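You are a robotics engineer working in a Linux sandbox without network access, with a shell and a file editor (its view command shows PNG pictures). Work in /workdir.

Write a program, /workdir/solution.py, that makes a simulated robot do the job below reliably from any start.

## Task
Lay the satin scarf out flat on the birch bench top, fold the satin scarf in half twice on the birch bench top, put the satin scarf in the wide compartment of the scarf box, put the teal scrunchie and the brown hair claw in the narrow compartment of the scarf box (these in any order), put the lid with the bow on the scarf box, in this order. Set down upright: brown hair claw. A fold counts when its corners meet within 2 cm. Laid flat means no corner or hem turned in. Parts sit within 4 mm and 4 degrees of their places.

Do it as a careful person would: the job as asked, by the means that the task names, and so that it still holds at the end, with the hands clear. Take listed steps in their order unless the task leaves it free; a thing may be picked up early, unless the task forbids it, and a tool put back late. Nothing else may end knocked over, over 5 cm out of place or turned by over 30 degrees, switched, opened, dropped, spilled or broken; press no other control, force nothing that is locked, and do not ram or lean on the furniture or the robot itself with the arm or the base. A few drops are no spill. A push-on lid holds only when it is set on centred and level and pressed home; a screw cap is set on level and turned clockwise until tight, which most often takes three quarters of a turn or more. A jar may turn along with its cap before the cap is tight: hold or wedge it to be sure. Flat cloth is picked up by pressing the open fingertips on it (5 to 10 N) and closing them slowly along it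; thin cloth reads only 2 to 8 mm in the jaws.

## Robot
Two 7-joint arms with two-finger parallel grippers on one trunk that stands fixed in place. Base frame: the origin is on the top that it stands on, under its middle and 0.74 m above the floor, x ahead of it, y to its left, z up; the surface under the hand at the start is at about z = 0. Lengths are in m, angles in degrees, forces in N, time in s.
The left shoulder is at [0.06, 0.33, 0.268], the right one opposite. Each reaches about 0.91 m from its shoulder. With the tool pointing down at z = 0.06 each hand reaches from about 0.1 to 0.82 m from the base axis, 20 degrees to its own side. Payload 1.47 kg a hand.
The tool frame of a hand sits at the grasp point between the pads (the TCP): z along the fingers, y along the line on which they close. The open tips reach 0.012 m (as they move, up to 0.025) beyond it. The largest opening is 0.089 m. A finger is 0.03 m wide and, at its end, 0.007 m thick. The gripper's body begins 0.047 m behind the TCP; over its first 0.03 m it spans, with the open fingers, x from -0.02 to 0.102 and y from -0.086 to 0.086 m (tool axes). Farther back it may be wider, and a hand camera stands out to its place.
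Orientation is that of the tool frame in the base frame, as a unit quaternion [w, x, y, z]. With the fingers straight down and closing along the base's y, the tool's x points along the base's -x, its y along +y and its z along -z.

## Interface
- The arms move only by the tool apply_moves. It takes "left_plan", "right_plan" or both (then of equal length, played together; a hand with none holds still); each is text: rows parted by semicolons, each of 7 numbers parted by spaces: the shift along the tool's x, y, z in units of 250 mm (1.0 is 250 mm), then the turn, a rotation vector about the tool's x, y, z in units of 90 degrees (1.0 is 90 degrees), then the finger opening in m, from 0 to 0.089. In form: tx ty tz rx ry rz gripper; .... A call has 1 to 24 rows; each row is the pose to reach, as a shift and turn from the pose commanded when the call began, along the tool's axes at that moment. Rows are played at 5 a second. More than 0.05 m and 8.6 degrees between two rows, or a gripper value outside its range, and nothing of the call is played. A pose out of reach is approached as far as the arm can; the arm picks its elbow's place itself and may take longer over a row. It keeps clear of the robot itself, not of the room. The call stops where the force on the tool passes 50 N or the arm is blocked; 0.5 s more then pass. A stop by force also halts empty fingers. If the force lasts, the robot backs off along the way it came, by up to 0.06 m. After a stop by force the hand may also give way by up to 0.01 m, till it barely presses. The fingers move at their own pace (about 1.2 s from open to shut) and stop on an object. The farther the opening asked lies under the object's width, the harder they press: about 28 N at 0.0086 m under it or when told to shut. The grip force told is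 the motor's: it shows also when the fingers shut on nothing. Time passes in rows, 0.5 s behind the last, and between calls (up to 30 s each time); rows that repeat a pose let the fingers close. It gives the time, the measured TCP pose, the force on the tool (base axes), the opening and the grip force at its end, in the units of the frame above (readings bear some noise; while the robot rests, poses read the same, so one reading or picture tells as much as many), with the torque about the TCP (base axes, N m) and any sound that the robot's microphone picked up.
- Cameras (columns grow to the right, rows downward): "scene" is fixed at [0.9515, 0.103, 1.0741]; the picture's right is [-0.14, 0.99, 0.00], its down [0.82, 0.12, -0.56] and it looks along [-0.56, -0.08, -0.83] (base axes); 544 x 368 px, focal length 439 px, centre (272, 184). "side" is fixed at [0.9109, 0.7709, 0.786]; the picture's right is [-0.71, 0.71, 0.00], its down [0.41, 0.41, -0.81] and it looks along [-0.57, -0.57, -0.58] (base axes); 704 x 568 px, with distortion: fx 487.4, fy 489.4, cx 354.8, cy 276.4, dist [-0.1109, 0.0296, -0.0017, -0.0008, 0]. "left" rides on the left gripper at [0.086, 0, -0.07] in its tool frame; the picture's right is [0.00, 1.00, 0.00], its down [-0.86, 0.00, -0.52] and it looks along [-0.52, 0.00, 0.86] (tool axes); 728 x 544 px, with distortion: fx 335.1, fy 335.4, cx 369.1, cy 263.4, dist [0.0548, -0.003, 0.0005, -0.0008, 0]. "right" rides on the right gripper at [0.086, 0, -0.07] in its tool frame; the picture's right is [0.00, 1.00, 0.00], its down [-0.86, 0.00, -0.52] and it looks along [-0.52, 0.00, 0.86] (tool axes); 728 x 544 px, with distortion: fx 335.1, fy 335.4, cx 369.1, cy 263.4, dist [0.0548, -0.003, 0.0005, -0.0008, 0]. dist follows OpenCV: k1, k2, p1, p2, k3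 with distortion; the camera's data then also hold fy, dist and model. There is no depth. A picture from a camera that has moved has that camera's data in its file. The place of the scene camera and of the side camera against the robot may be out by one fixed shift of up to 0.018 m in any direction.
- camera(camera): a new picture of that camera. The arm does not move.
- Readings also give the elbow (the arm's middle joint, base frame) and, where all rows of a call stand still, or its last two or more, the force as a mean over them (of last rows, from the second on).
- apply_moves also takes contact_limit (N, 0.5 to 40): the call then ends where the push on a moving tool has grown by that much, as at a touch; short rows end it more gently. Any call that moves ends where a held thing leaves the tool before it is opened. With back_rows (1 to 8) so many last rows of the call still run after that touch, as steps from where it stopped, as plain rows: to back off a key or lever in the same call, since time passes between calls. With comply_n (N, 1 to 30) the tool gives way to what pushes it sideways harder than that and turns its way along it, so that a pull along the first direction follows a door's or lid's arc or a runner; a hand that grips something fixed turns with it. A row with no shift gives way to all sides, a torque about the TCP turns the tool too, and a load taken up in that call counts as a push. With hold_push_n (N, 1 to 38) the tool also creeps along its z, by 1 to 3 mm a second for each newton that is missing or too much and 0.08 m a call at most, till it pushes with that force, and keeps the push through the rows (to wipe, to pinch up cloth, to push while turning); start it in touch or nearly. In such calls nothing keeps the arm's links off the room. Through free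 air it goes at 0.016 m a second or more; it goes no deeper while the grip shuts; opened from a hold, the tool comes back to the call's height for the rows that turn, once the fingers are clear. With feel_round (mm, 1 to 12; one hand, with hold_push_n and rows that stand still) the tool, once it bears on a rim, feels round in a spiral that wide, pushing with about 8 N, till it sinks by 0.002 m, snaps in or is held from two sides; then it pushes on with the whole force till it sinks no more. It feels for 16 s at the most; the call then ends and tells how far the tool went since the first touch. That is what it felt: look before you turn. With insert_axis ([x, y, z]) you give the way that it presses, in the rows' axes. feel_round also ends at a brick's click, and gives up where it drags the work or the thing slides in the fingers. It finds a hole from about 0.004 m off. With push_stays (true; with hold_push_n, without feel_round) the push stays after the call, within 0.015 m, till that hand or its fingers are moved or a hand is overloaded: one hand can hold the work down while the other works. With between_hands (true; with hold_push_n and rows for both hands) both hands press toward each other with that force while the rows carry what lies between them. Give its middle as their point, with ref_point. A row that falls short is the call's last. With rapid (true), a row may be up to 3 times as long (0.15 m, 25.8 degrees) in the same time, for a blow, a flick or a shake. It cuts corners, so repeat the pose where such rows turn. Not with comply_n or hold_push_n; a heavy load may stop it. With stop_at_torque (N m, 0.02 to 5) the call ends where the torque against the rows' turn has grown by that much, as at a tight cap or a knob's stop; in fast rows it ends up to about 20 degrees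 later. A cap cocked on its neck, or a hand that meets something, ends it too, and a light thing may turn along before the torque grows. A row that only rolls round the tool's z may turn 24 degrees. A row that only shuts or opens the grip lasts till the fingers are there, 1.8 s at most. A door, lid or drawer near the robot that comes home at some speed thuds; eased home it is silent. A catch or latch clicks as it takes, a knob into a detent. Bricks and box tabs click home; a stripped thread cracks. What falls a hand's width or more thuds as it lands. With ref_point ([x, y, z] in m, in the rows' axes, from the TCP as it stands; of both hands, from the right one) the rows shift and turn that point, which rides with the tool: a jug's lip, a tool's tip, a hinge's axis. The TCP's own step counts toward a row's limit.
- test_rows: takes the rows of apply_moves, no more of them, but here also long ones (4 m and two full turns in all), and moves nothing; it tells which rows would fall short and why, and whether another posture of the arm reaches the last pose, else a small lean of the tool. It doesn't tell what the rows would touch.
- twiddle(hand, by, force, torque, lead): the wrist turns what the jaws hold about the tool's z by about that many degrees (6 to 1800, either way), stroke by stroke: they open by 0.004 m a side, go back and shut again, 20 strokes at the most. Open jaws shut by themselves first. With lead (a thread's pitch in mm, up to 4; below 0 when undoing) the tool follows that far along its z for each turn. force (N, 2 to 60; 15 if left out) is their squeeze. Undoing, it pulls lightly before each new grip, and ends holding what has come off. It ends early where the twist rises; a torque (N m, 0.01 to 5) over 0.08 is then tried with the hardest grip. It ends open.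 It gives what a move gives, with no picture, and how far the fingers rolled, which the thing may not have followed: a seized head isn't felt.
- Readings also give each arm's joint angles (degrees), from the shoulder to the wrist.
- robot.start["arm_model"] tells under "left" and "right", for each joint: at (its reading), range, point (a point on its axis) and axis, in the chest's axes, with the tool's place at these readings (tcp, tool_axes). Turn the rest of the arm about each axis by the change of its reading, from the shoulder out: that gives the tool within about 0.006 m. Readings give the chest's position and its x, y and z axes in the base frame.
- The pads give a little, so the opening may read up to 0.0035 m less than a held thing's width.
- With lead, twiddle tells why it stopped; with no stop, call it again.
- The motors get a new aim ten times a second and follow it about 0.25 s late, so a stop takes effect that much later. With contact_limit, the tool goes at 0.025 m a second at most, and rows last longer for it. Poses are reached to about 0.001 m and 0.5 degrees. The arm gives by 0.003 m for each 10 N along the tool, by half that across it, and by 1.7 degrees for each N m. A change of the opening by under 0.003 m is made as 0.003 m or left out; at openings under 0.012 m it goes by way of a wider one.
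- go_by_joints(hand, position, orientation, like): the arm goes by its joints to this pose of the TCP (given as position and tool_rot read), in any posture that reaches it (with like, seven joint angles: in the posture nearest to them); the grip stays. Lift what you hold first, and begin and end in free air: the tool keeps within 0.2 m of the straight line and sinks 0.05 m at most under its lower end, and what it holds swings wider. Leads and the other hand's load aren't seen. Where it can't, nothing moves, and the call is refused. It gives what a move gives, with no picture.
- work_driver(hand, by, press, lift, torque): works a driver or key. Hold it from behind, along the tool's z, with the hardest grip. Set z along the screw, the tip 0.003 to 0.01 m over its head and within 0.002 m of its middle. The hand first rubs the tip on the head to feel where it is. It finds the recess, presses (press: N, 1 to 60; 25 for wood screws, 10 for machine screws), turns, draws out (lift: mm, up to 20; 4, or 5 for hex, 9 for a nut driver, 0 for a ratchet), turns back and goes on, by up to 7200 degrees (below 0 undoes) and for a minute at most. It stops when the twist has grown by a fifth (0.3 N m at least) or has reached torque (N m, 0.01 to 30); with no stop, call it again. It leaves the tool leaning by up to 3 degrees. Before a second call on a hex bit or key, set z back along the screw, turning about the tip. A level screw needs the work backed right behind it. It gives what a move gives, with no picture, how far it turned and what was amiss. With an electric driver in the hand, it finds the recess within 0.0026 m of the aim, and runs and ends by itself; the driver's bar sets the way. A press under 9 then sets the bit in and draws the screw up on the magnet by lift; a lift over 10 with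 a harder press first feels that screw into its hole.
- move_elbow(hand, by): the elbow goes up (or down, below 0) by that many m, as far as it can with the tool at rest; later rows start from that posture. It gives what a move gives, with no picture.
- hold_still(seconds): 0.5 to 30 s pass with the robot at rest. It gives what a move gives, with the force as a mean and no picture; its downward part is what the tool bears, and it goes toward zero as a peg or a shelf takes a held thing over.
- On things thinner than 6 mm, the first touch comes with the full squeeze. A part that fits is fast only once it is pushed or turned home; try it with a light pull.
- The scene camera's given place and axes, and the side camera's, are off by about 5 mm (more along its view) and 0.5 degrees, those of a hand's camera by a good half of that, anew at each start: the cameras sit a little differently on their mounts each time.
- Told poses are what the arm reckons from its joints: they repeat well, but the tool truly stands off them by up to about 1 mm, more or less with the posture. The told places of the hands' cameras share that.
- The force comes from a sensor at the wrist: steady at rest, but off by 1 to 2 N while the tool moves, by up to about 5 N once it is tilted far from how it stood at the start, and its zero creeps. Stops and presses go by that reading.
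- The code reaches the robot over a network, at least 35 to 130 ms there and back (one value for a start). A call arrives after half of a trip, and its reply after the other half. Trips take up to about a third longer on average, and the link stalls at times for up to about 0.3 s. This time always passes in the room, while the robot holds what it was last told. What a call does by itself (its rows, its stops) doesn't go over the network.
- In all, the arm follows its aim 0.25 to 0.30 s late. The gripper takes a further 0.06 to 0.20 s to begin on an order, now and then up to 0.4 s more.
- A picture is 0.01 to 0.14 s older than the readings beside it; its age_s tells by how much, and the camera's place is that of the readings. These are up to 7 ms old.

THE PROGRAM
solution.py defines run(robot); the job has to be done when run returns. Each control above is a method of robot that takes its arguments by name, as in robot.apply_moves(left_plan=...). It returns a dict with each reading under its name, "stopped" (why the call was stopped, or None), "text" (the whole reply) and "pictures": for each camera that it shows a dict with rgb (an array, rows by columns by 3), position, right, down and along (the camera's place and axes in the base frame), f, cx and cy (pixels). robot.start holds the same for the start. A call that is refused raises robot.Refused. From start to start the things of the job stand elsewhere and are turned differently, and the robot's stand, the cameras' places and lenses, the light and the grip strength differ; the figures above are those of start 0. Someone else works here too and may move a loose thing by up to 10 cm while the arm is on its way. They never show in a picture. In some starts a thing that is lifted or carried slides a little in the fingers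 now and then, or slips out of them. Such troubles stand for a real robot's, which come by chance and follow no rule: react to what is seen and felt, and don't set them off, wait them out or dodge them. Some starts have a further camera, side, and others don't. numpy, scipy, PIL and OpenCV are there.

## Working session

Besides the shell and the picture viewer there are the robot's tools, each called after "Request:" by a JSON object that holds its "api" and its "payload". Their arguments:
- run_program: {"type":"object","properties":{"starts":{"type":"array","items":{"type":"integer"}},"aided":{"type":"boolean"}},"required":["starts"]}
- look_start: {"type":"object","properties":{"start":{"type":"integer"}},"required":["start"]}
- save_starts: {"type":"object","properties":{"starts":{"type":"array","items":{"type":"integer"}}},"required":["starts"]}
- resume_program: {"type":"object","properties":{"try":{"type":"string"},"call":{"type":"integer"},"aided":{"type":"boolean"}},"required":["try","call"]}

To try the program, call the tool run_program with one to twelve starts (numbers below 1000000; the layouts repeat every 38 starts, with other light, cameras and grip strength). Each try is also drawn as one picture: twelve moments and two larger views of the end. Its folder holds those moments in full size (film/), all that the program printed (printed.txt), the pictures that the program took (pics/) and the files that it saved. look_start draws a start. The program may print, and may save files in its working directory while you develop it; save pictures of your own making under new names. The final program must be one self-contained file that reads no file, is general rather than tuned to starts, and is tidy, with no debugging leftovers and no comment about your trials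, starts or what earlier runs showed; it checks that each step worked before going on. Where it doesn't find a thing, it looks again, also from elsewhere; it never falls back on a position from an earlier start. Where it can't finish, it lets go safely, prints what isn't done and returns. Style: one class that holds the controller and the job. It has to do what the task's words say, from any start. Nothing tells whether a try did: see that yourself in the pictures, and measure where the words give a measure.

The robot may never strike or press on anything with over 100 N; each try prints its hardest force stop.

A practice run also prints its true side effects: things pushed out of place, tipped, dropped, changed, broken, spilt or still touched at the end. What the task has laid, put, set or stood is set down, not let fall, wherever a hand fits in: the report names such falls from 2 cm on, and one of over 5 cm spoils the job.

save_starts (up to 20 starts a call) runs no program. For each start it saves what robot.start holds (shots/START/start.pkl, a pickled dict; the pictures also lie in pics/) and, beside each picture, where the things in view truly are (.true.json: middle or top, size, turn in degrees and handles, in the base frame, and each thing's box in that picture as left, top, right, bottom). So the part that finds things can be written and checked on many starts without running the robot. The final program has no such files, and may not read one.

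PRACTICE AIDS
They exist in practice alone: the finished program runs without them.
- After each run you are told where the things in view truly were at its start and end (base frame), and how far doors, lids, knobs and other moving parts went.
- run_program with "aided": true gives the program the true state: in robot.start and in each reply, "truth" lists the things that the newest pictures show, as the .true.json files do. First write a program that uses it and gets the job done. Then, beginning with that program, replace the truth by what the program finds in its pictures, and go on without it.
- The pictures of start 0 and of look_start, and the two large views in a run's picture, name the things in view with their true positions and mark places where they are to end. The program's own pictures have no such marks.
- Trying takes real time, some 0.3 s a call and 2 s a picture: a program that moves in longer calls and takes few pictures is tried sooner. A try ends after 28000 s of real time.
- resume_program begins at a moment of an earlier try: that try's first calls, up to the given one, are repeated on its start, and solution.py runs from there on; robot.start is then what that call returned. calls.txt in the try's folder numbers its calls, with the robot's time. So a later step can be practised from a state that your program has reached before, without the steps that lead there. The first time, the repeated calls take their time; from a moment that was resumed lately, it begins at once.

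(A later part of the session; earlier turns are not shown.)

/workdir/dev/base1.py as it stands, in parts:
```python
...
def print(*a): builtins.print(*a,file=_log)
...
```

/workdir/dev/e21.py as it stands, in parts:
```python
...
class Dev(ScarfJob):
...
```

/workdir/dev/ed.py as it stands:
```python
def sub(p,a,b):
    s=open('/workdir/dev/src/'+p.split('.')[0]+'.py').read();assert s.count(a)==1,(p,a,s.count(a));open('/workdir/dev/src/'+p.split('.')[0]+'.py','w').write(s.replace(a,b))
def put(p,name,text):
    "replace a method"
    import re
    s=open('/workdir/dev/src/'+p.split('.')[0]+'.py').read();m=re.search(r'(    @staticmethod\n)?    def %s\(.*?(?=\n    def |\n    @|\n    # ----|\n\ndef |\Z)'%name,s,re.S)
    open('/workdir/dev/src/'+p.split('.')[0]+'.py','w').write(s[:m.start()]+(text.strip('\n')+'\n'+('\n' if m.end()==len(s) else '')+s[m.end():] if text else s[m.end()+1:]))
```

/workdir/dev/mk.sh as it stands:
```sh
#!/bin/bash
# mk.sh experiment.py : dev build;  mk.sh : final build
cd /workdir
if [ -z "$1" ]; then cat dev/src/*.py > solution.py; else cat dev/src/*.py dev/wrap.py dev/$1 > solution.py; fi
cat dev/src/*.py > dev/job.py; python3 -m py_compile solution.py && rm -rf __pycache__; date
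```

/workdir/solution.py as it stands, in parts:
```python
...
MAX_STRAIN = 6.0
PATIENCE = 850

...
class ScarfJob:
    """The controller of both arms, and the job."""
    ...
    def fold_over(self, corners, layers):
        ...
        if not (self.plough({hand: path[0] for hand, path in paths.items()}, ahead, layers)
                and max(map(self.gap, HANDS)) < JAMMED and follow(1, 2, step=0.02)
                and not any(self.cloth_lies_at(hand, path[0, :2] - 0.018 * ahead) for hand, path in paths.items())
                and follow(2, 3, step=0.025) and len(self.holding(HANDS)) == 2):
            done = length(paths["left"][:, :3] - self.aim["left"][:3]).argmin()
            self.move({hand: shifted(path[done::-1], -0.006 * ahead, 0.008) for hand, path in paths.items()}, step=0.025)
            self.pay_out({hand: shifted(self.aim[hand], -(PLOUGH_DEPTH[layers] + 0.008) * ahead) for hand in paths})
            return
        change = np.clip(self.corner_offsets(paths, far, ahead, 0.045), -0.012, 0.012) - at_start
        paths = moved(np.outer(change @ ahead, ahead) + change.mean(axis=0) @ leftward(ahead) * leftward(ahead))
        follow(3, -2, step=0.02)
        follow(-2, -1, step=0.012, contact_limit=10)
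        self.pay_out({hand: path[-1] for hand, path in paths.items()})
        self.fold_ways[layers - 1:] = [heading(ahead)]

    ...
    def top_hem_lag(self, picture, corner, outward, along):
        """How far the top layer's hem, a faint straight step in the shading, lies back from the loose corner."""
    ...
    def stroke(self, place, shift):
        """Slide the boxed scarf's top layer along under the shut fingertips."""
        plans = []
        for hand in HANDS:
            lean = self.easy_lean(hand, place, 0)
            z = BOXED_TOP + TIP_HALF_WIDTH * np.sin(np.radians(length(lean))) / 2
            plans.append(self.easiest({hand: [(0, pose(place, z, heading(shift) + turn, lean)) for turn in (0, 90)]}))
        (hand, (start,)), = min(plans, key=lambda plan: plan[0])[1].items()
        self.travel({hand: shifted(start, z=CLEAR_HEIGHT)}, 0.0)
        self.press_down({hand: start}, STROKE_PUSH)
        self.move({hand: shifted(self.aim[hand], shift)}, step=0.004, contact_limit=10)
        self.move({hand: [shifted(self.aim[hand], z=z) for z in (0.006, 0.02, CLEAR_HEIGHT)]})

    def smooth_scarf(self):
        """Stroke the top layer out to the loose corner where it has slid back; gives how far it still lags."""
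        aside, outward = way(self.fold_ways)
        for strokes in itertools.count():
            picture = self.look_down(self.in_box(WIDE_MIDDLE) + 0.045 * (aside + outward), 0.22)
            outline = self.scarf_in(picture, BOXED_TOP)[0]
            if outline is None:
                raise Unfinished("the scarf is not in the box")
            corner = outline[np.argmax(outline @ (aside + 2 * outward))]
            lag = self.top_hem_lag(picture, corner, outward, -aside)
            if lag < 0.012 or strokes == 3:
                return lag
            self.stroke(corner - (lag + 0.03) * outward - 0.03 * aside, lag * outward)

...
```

```bash
cd /workdir/dev; python3 - <<'E'
from ed import *
sub('g_fold',"        (hand, (start,)), = min(plans, key=lambda plan: plan[0])[1].items()","        hand, (start,) = min(plans, key=lambda plan: plan[0])[1].popitem()")
sub('g_fold',"- 0.03 * aside, lag * outward)","- 0.03 * aside, min(lag, 0.025) * outward)")
sub('g_fold',"ahead, 0.045), -0.012, 0.012)","ahead, 0.045), -0.02, 0.02)")
sub('a_head',"PATIENCE = 850","PATIENCE = 450")
E
sed -i '/def steps(s)/d' e21.py; ./mk.sh e21.py; FAKE=1 timeout 100 python3 fake.py 0 2>&1 | tail -5 | cut -c500-1400
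cat > e22.py <<'E'
JOB=[]
exec(open('/workdir/dev/e21.py').read())
L=[.02,.0]
Dev.top_hem_lag=lambda s,*a:(ScarfJob.top_hem_lag(s,*a),L.pop(0))[1]
E
./mk.sh e22.py; FAKE=1 timeout 100 python3 fake.py 0 2>&1 | tail -5 | cut -c600-1400; f=$(find . -maxdepth 3 -name log.txt -mmin -1 | head -1); [ -z "$f" ] && f=$(find /tmp -maxdepth 3 -name log.txt -mmin -1 2>/dev/null| head -1); awk '/ERR box/{p=1} p{print} /STEP box_scarf/{exit}' $f | cut -c1-150
./mk.sh; python3 - <<'E'
import re,ast
s=open('/workdir/solution.py').read();t=ast.parse(s)
names=[n.id for a in t.body if isinstance(a,ast.Assign) for n in ast.walk(a.targets[0]) if isinstance(n,ast.Name)]+[f.name for f in ast.walk(t) if isinstance(f,ast.FunctionDef)]
print('unused',[n for n in names if len(re.findall(r'\b%s\b'%n,s))<2],'lines',s.count('\n'),'widest',max(map(len,s.split('\n'))))
print(re.findall(r'.*(?:print|open\(|truth).*',s))
E
cat src/d_things.py
```

```text
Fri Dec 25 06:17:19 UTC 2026
ER #94 t=116 [0 0 0 0][0 0 0 0] ERR box True 0 [176 175 176 177] 1.0 [0 0 0 0][0 0 0 0] ERR z [0 0 0 0] at [0 0] STEP box_scarf None t=152 STEP put_in_narrow None t=172 STEP put_in_narrow None t=197 STEP put_lid_on None t=228 END t=229 wall=9 

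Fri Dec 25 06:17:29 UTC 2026
 0] at [0 0] STEP box_scarf None t=162 STEP put_in_narrow None t=182 STEP put_in_narrow None t=207 STEP put_lid_on None t=238 END t=239 wall=10 

ERR box True 0 [176 175 176 177] 1.0 [0 0 0 0][0 0 0 0]
TAG 116 over_box 0
ERR z [0 0 0 0] at [0 0]
    #117 apply rows 5 {'rapid': True} t=151 dt=1.6 w=0 |l [0.525, 0.155, 0.125] F[0.0, 0.0, 0.0] gap 0.088/0.0 J[-62, -21, 31, 125, 11, 73, 24] |r [0.
   ! 117 
  pic 118 left [[0.4288892545069053, 0.27973471411105433, 0.0], [0.4288892545069053, 0.27973471411105433, 0.0], [0.4288892545069053, 0.279734714111054
TAG 118 box 0 8 -81
    #119 apply rows 1 {'rapid': True} t=152 dt=0.8 w=0 |l [0.526, 0.155, 0.125] F[0.0, 0.0, 0.0] gap 0.088/0.0 J[-62, -21, 31, 125, 11, 73, 24] |r [0.
   ! 119 
  pic 120 left [[0.4288892545069053, 0.27973471411105433, 0.0], [0.4288892545069053, 0.27973471411105433, 0.0], [0.4288892545069053, 0.279734714111054
    #121 apply rows 2 {'rapid': True} t=153 dt=1.0 w=0 |l [0.59, 0.18, 0.118] F[0.0, 0.0, 0.0] gap 0.003/0.0 J[-62, -21, 31, 125, 11, 73, 13] |r [0.40
   ! 121 
    #122 apply rows 2  t=154 dt=1.0 w=0 |l [0.59, 0.18, 0.048] F[0.0, 0.0, 0.0] gap 0.003/0.0 J[-62, -21, 31, 125, 11, 73, 13]
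   ! 122 
    #123 apply rows 4 {'contact_limit': 8} t=155 dt=1.4 w=0 |l [0.59, 0.18, 0.032] F[0.0, 0.0, 0.0] gap 0.003/0.0 J[-62, -21, 31, 125, 11, 73, 13]
   ! 123 
    #124 apply rows 1  t=156 dt=0.8 w=0 |l [0.59, 0.18, 0.031] F[0.0, 0.0, 0.0] gap 0.003/0.0 J[-62, -21, 31, 125, 11, 73, 13]
   ! 124 
    #125 apply rows 1  t=157 dt=0.8 w=0 |l [0.59, 0.18, 0.029] F[0.0, 0.0, 0.0] gap 0.003/0.0 J[-62, -21, 31, 125, 11, 73, 13]
   ! 125 
    #126 apply rows 1  t=158 dt=0.8 w=0 |l [0.59, 0.18, 0.029] F[0.0, 0.0, 0.0] gap 0.003/0.0 J[-62, -21, 31, 125, 11, 73, 13]
   ! 126 
    #127 apply rows 6 {'contact_limit': 10} t=160 dt=1.8 w=0 |l [0.593, 0.161, 0.029] F[0.0, 0.0, 0.0] gap 0.003/0.0 J[-62, -21, 31, 125, 11, 73, 15]
   ! 127 
    #128 apply rows 4  t=161 dt=1.4 w=0 |l [0.593, 0.161, 0.114] F[0.0, 0.0, 0.0] gap 0.003/0.0 J[-62, -21, 31, 125, 11, 73, 15]
   ! 128 
    #129 apply rows 2 {'rapid': True} t=162 dt=1.0 w=0 |l [0.526, 0.155, 0.125] F[0.0, 0.0, 0.0] gap 0.088/0.0 J[-62, -21, 31, 125, 11, 73, 24] |r [0.
   ! 129 
  pic 130 left [[0.2412140171945959, -0.3410008066512794, 0.0], [0.5910008066512794, -0.32878598280540405, 0.0], [0.578785982805404, 0.021000806651279
STEP box_scarf None t=162
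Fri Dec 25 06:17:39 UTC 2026
unused ['__init__'] lines 1487 widest 129
['                    print("Not quite done: the corners of the scarf have slid over 2 cm apart in the box.")', '                print(f"Not done ({trouble}):", "; ".join(later[0] for later in steps[number:]))', '        print("Done: the folded scarf, the scrunchie and the hair claw are in the box, and the lid is on.")']
    # ---- The box and its lid. A thing's pose is like a hand's, with the middle of its foot for a place.

    def placed(self, thing, points):
        """Points given in a thing's own axes, as level places and heights."""
        points = thing[:3] + np.multiply(points, [1, -1, -1]) @ self.rotation(thing).as_matrix().T
        return points[..., :2], points[..., 2]

    def rough_pose(self, name, picture, foot):
        """Where the pattern of maroon that the box or the lid makes fits a picture best."""
        maroon, seen = self.sampled(picture, self.maroon(picture), MAP, foot + 0.02)
        evidence = 2 * (cv2.dilate(maroon, np.ones((3, 3))) if name == "box" else maroon) - seen
        around = np.moveaxis(np.mgrid[-42:43, -42:43], 0, -1) * CELL
        best = (-np.inf,)
        for yaw in range(0, 180, 3):
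            beyond = outside(around, 0, yaw, SIZE[name][:2])
            if name == "box":
                parts = [(2, np.abs(beyond + 0.002) < 0.004), (-1.5, beyond < -0.035)]
            else:
                ribbons = (np.abs(around @ way([yaw, yaw + 90]).T).min(axis=-1) < RIBBON / 2) & (beyond < 0)
                parts = [(2, (beyond < 0) & ~ribbons), (-1, ribbons)]
            parts.append((-0.5, np.abs(beyond - 0.017) < 0.008))
            fit = cv2.filter2D(evidence, -1, sum(weight * part / part.sum() for weight, part in parts))
            if fit.max() > best[0]:
                best = (fit.max(), pose(MAP.reshape(-1, 2)[fit.argmax()], foot, yaw))
        return best[1]

    def maroon_edges(self, name, thing, picture):
        """Points where the thing's maroon ends as the camera sees it, and the ways out of it, in its own axes."""
        size, top, lines = SIZE[name][:2], SIZE[name][2] - BEVEL, []
        eye = self.rotation(thing).inv().apply(picture["position"] - thing[:3])[:2] * [1, -1]
        for out in way(np.arange(0, 360, 90)):
            half = np.abs(out) @ size / 2
            steps = np.linspace(-0.44, 0.44, 36) * (np.abs(leftward(out)) @ size)
            within = eye @ out < half
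            outer = (half, top if within else 3 * BEVEL, out, steps)
            if name == "box":
                inner = (half - WALL, FLOOR if within else top, -out, steps)
            else:
                inner = (RIBBON / 2, top, -out, steps[np.abs(steps) > 0.05])
            for offset, z, outward, along in (inner, outer):
                lines += [np.r_[offset * out + step * leftward(out), z, outward, 0] for step in along]
        return np.hsplit(np.array(lines), 2)

    def edge_marks(self, name, thing, picture, reach):
        """Find those edges within reach of where they should be: their points, pixels and normals in the picture."""
        def pixels_of(own):
            return self.to_pixels(picture, *self.placed(thing, own))

        points, outward = self.maroon_edges(name, thing, picture)
        red, green, blue = self.channels(picture, 0.9)
        steps = np.linspace(-reach, reach, 41)
        shade, seen = self.sampled(picture, 2 * green - red - blue,
                                   *self.placed(thing, points[:, None] + steps[:, None] * outward[:, None]))
        slope = ndimage.gaussian_filter1d(shade, 1.5, axis=1, order=1) * ndimage.minimum_filter1d(seen, 9, axis=1)
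        weight = over(slope, 0.6 * slope.max(axis=1, keepdims=True)) + 1e-9
        found = points + (weight @ steps / weight.sum(axis=1))[:, None] * outward
        pixels = pixels_of(found)
        normals = leftward(unit(pixels_of(found + 0.002 * np.cross([0, 0, 1], outward)) - pixels))
        beside = (pixels[:, None] + np.c_[[-4, -2, -1, 4]] * normals[:, None]).astype(np.float32)
        maroon = cv2.remap(self.maroon(picture).astype(np.float32), beside, None, cv2.INTER_LINEAR) > 0.5
        good = seen[:, 15:26].all(axis=1) & maroon[:, :3].any(axis=1) & ~maroon[:, 3]
        return points[good], pixels[good], normals[good]

    def misfit(self, thing, picture, marks):
        points, pixels, normals = marks
        return dot(self.to_pixels(picture, *self.placed(thing, points)) - pixels, normals)

    def exact_pose(self, name, picture, thing):
        """Fit the box or the lid to its edges, from a pose near the true one. None if they do not fit."""
        freedom = np.array([0.02, 0.02, 0.01, 10, 3, 3] if name == "lid" else [0.02, 0.02, 0.001, 10, 0, 0])
        for reach in (0.016, 0.009, 0.005, 0.005):
            marks = self.edge_marks(name, thing, picture, reach)
            fit = least_squares(lambda change: np.r_[self.misfit(thing + freedom * change, picture, marks), change],
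                                np.zeros(6), loss="soft_l1", f_scale=0.4)
            thing = thing + freedom * fit.x
        fitting = np.abs(fit.fun[:-6]) < max(1.2, 0.0008 * picture["f"] / length(picture["position"] - thing[:3]))
        points, _, normals = (part[fitting] for part in marks)
        inner = outside(points[:, :2], 0, 0, SIZE[name][:2]) < -0.002
        enough = fitting.sum() > max(65, 0.65 * len(fitting)) and inner.sum() > 25
        return thing if enough and np.linalg.eigvalsh(normals.T @ normals)[0] > 15 else None

    def calibrate(self, hand, name, pictures):
        """Work out how a hand's camera sits on its mount, from its views of one thing from several sides."""
        def misfits(change):
            self.mount[hand] = change[:6] * [0.003, 0.003, 0.005, 0.005, 0.005, 0.005]
            self.places[name] = first + pose(0.02 * change[6:8], -first[2], 5 * change[8])
            return np.concatenate([change] + [self.misfit(self.places[name], *view) for view in zip(pictures, marks)])

        first, change = self.places[name], np.zeros(9)
        for reach in (0.014, 0.007, 0.005):
            marks = [self.edge_marks(name, self.places[name], picture, reach) for picture in pictures]
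            change = least_squares(misfits, change, loss="soft_l1", f_scale=0.6).x
            misfits(change)

    def face_narrow_end(self, pictures):
        """Turn the box's pose toward the end where the pale divider hides a strip of the walls."""
        def maroon_at(end):
            points = np.array([[[end * DIVIDER, side * (SIZE["box"][1] / 2 - WALL - 0.002), z]
                                for z in np.linspace(0.018, 0.03, 5)] for side in (-1, 1)])
            return sum(self.sampled(picture, self.maroon(picture), *self.placed(self.places["box"], points))[0].sum()
                       for picture in pictures)

        self.places["box"][3] += 180 * (maroon_at(1) > maroon_at(-1))

    def in_box(self, along, across=0.0):
        return self.placed(self.places["box"], [along, across, 0])[0]

    # ---- Finding things

    def small_thing(self, name, picture):
        """The pose of the patch that has the colour and the size of the claw or the scrunchie, or None."""
        mask, size = (self.brown(picture), (0.029, 0.045)) if name == "claw" else (self.teal(picture), (0.053, 0.056))
        best = (0.55, None)
        for blob in self.blobs(mask):
            outline = self.on_level(picture, blob, 0.018).astype(np.float32)
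            middle, sides, turn = cv2.minAreaRect(outline)
            doubt = np.abs(np.sort(sides) / size - 1).max() + 2 * over(0.4, self.area(outline) / np.prod(size))
            if doubt < best[0] and self.behind_edge(middle) > 0 and self.in_clear_view(picture, blob).all():
                best = (doubt, pose(middle, FLOOR, turn + 90 * (sides[1] > sides[0])))
        return best[1]

    def spot(self, name, picture):
        """A thing's pose in a picture, or None; it is noted as the thing's place."""
        last = self.places.get(name)
        if name in SIZE:
            found = None if last is None else self.exact_pose(name, picture, last)
            for foot in (0, 0.02, 0.04) if name == "lid" else (0,):
                if found is None:
                    found = self.exact_pose(name, picture, self.rough_pose(name, picture, foot))
        else:
            found = self.small_thing(name, picture)
        if found is not None:
            if last is not None:
                found[3] = last[3] + wrap(found[3] - last[3], 180)
            self.places[name] = found
        return found

    def look_round(self):
        """Pictures of the whole bench, each time from somewhat other places."""
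        for hand, place in (("left", (0.44, 0.5)), ("left", (0.44, 0.2)), ("right", (0.38, -0.05)), ("right", (0.42, -0.42))):
            yield self.look_down(place + self.chance.uniform(-0.03, 0.03, 2), 0.52, [hand])

    def locate(self, name):
        """Look at a thing from right above it; where it is gone, look for it all over the bench."""
        for _ in range(5):
            last = self.places.pop(name, None) if name not in SIZE else self.places.get(name)
            found = None
            if last is not None:
                found = self.spot(name, self.look_down(last[:2], 0.33 if name in SIZE else 0.22))
            if found is None:
                any(self.spot(name, picture) is not None for picture in self.look_round())
            elif length(found[:2] - last[:2]) < 0.03:
                return found
        raise Unfinished(f"the {name} is nowhere to be seen")

    # ---- The bench

    def behind_edge(self, places):
        """How far places lie behind the bench's front edge."""
        outward, offset = self.front_edge
        return offset - np.asarray(places) @ outward

    def wood_map(self, pictures):
        """The cells of the map that look like the bench top in any picture, and those that any picture shows."""
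        woods, seens = zip(*[self.sampled(picture, self.wood(picture), MAP) for picture in pictures])
        return ndimage.binary_opening(np.max(woods, axis=0) > 0.5), np.any(seens, axis=0)

    def find_front_edge(self, pictures):
        """The line ahead of the robot along which most wood ends."""
        wood, seen = self.wood_map(pictures)
        fall = -np.stack(np.gradient(ndimage.gaussian_filter(1.0 * wood, 1)), axis=-1)
        border = (length(fall) > 0.1) & ndimage.binary_erosion(seen, iterations=4)
        best = (-np.inf,)
        for outward in way(np.arange(-70, 70.1, 0.5)):
            votes, offsets = np.histogram(MAP[border] @ outward, np.arange(0.3, 0.9, CELL), weights=fall[border] @ outward)
            votes = ndimage.gaussian_filter1d(votes, 1)
            if votes.max() > best[0]:
                best = (votes.max(), outward, offsets[votes.argmax()] + CELL / 2)
        self.front_edge = best[1:]

    def map_bench(self, pictures):
        """Map how far each cell is from the bench's edges and from the things that are to stay where they are."""
        self.find_front_edge(pictures)
        free = self.wood_map(pictures)[0].astype(np.uint8)
        for name, size in SIZE.items():
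            free[outside(MAP, self.places[name][:2], self.places[name][3], size[:2]) < 0.005] = 1
        for outline, _ in map(self.scarf_in, pictures):
            if outline is not None:
                cv2.fillPoly(free, [np.int32((outline - MAP[0, 0])[:, ::-1] / CELL)], 1)
        taken = ndimage.binary_opening(free == 0, iterations=3, border_value=1) | (self.behind_edge(MAP) < 0)
        for name in set(self.places) - set(SIZE):
            taken |= length(MAP - self.places[name][:2]) < 0.045
        self.clearance = CELL * (ndimage.distance_transform_edt(~taken) - ndimage.distance_transform_edt(taken))

    def room(self, places, names=("box", "lid")):
        """How far places are from all that is mapped and from the named things."""
        cells = np.moveaxis((places - MAP[0, 0]) / CELL, -1, 0)
        return np.min([ndimage.map_coordinates(self.clearance, cells, order=1, cval=-1)]
                      + [outside(places, self.places[name][:2], self.places[name][3], SIZE[name][:2]) for name in names],
                      axis=0)

    def survey(self):
        self.find_front_edge([self.picture("scene")])
        pictures = list(self.look_round())
        for name, picture in itertools.product(("box", "lid", "claw", "scrunchie"), pictures[1::2] + pictures[::2]):
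            if name not in self.places:
                self.spot(name, picture)
        for hand in HANDS:
            for name in set(SIZE) - set(self.places):
                self.locate(name)
            name = min(SIZE, key=lambda thing: length(self.places[thing][:2] - self.shoulder[hand][:2] - (0.4, 0)))
            views = [(self.spot(name, picture), picture) for picture in pictures if picture["camera"] == hand]
            for side in (-1, 1):
                place = np.maximum(self.places[name][:2], (0.26, -np.inf))
                yaws = self.bearing(hand, place) + side * np.arange(45, 91, 15)
                self.travel({hand: self.view_pose(hand, place, 0.29, yaws)[1]})
                pictures.append(self.picture(hand))
                views.append((self.spot(name, pictures[-1]), pictures[-1]))
            self.calibrate(hand, name, [picture for found, picture in views
                                        if found is not None and length((found - self.places[name])[:2]) < 0.022])
        self.face_narrow_end(pictures)
        self.map_bench(pictures)
```

```bash
cd /workdir/dev; rm -rf src_034; cp -r src src_034; ./mk.sh; cp ../solution.py final_034.py; tail -4 ../solution.py; grep -c -E 'Spy|pickle|log\.txt' ../solution.py
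```

```text
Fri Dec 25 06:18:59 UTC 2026


def run(robot):
    ScarfJob(robot).run()
0
```

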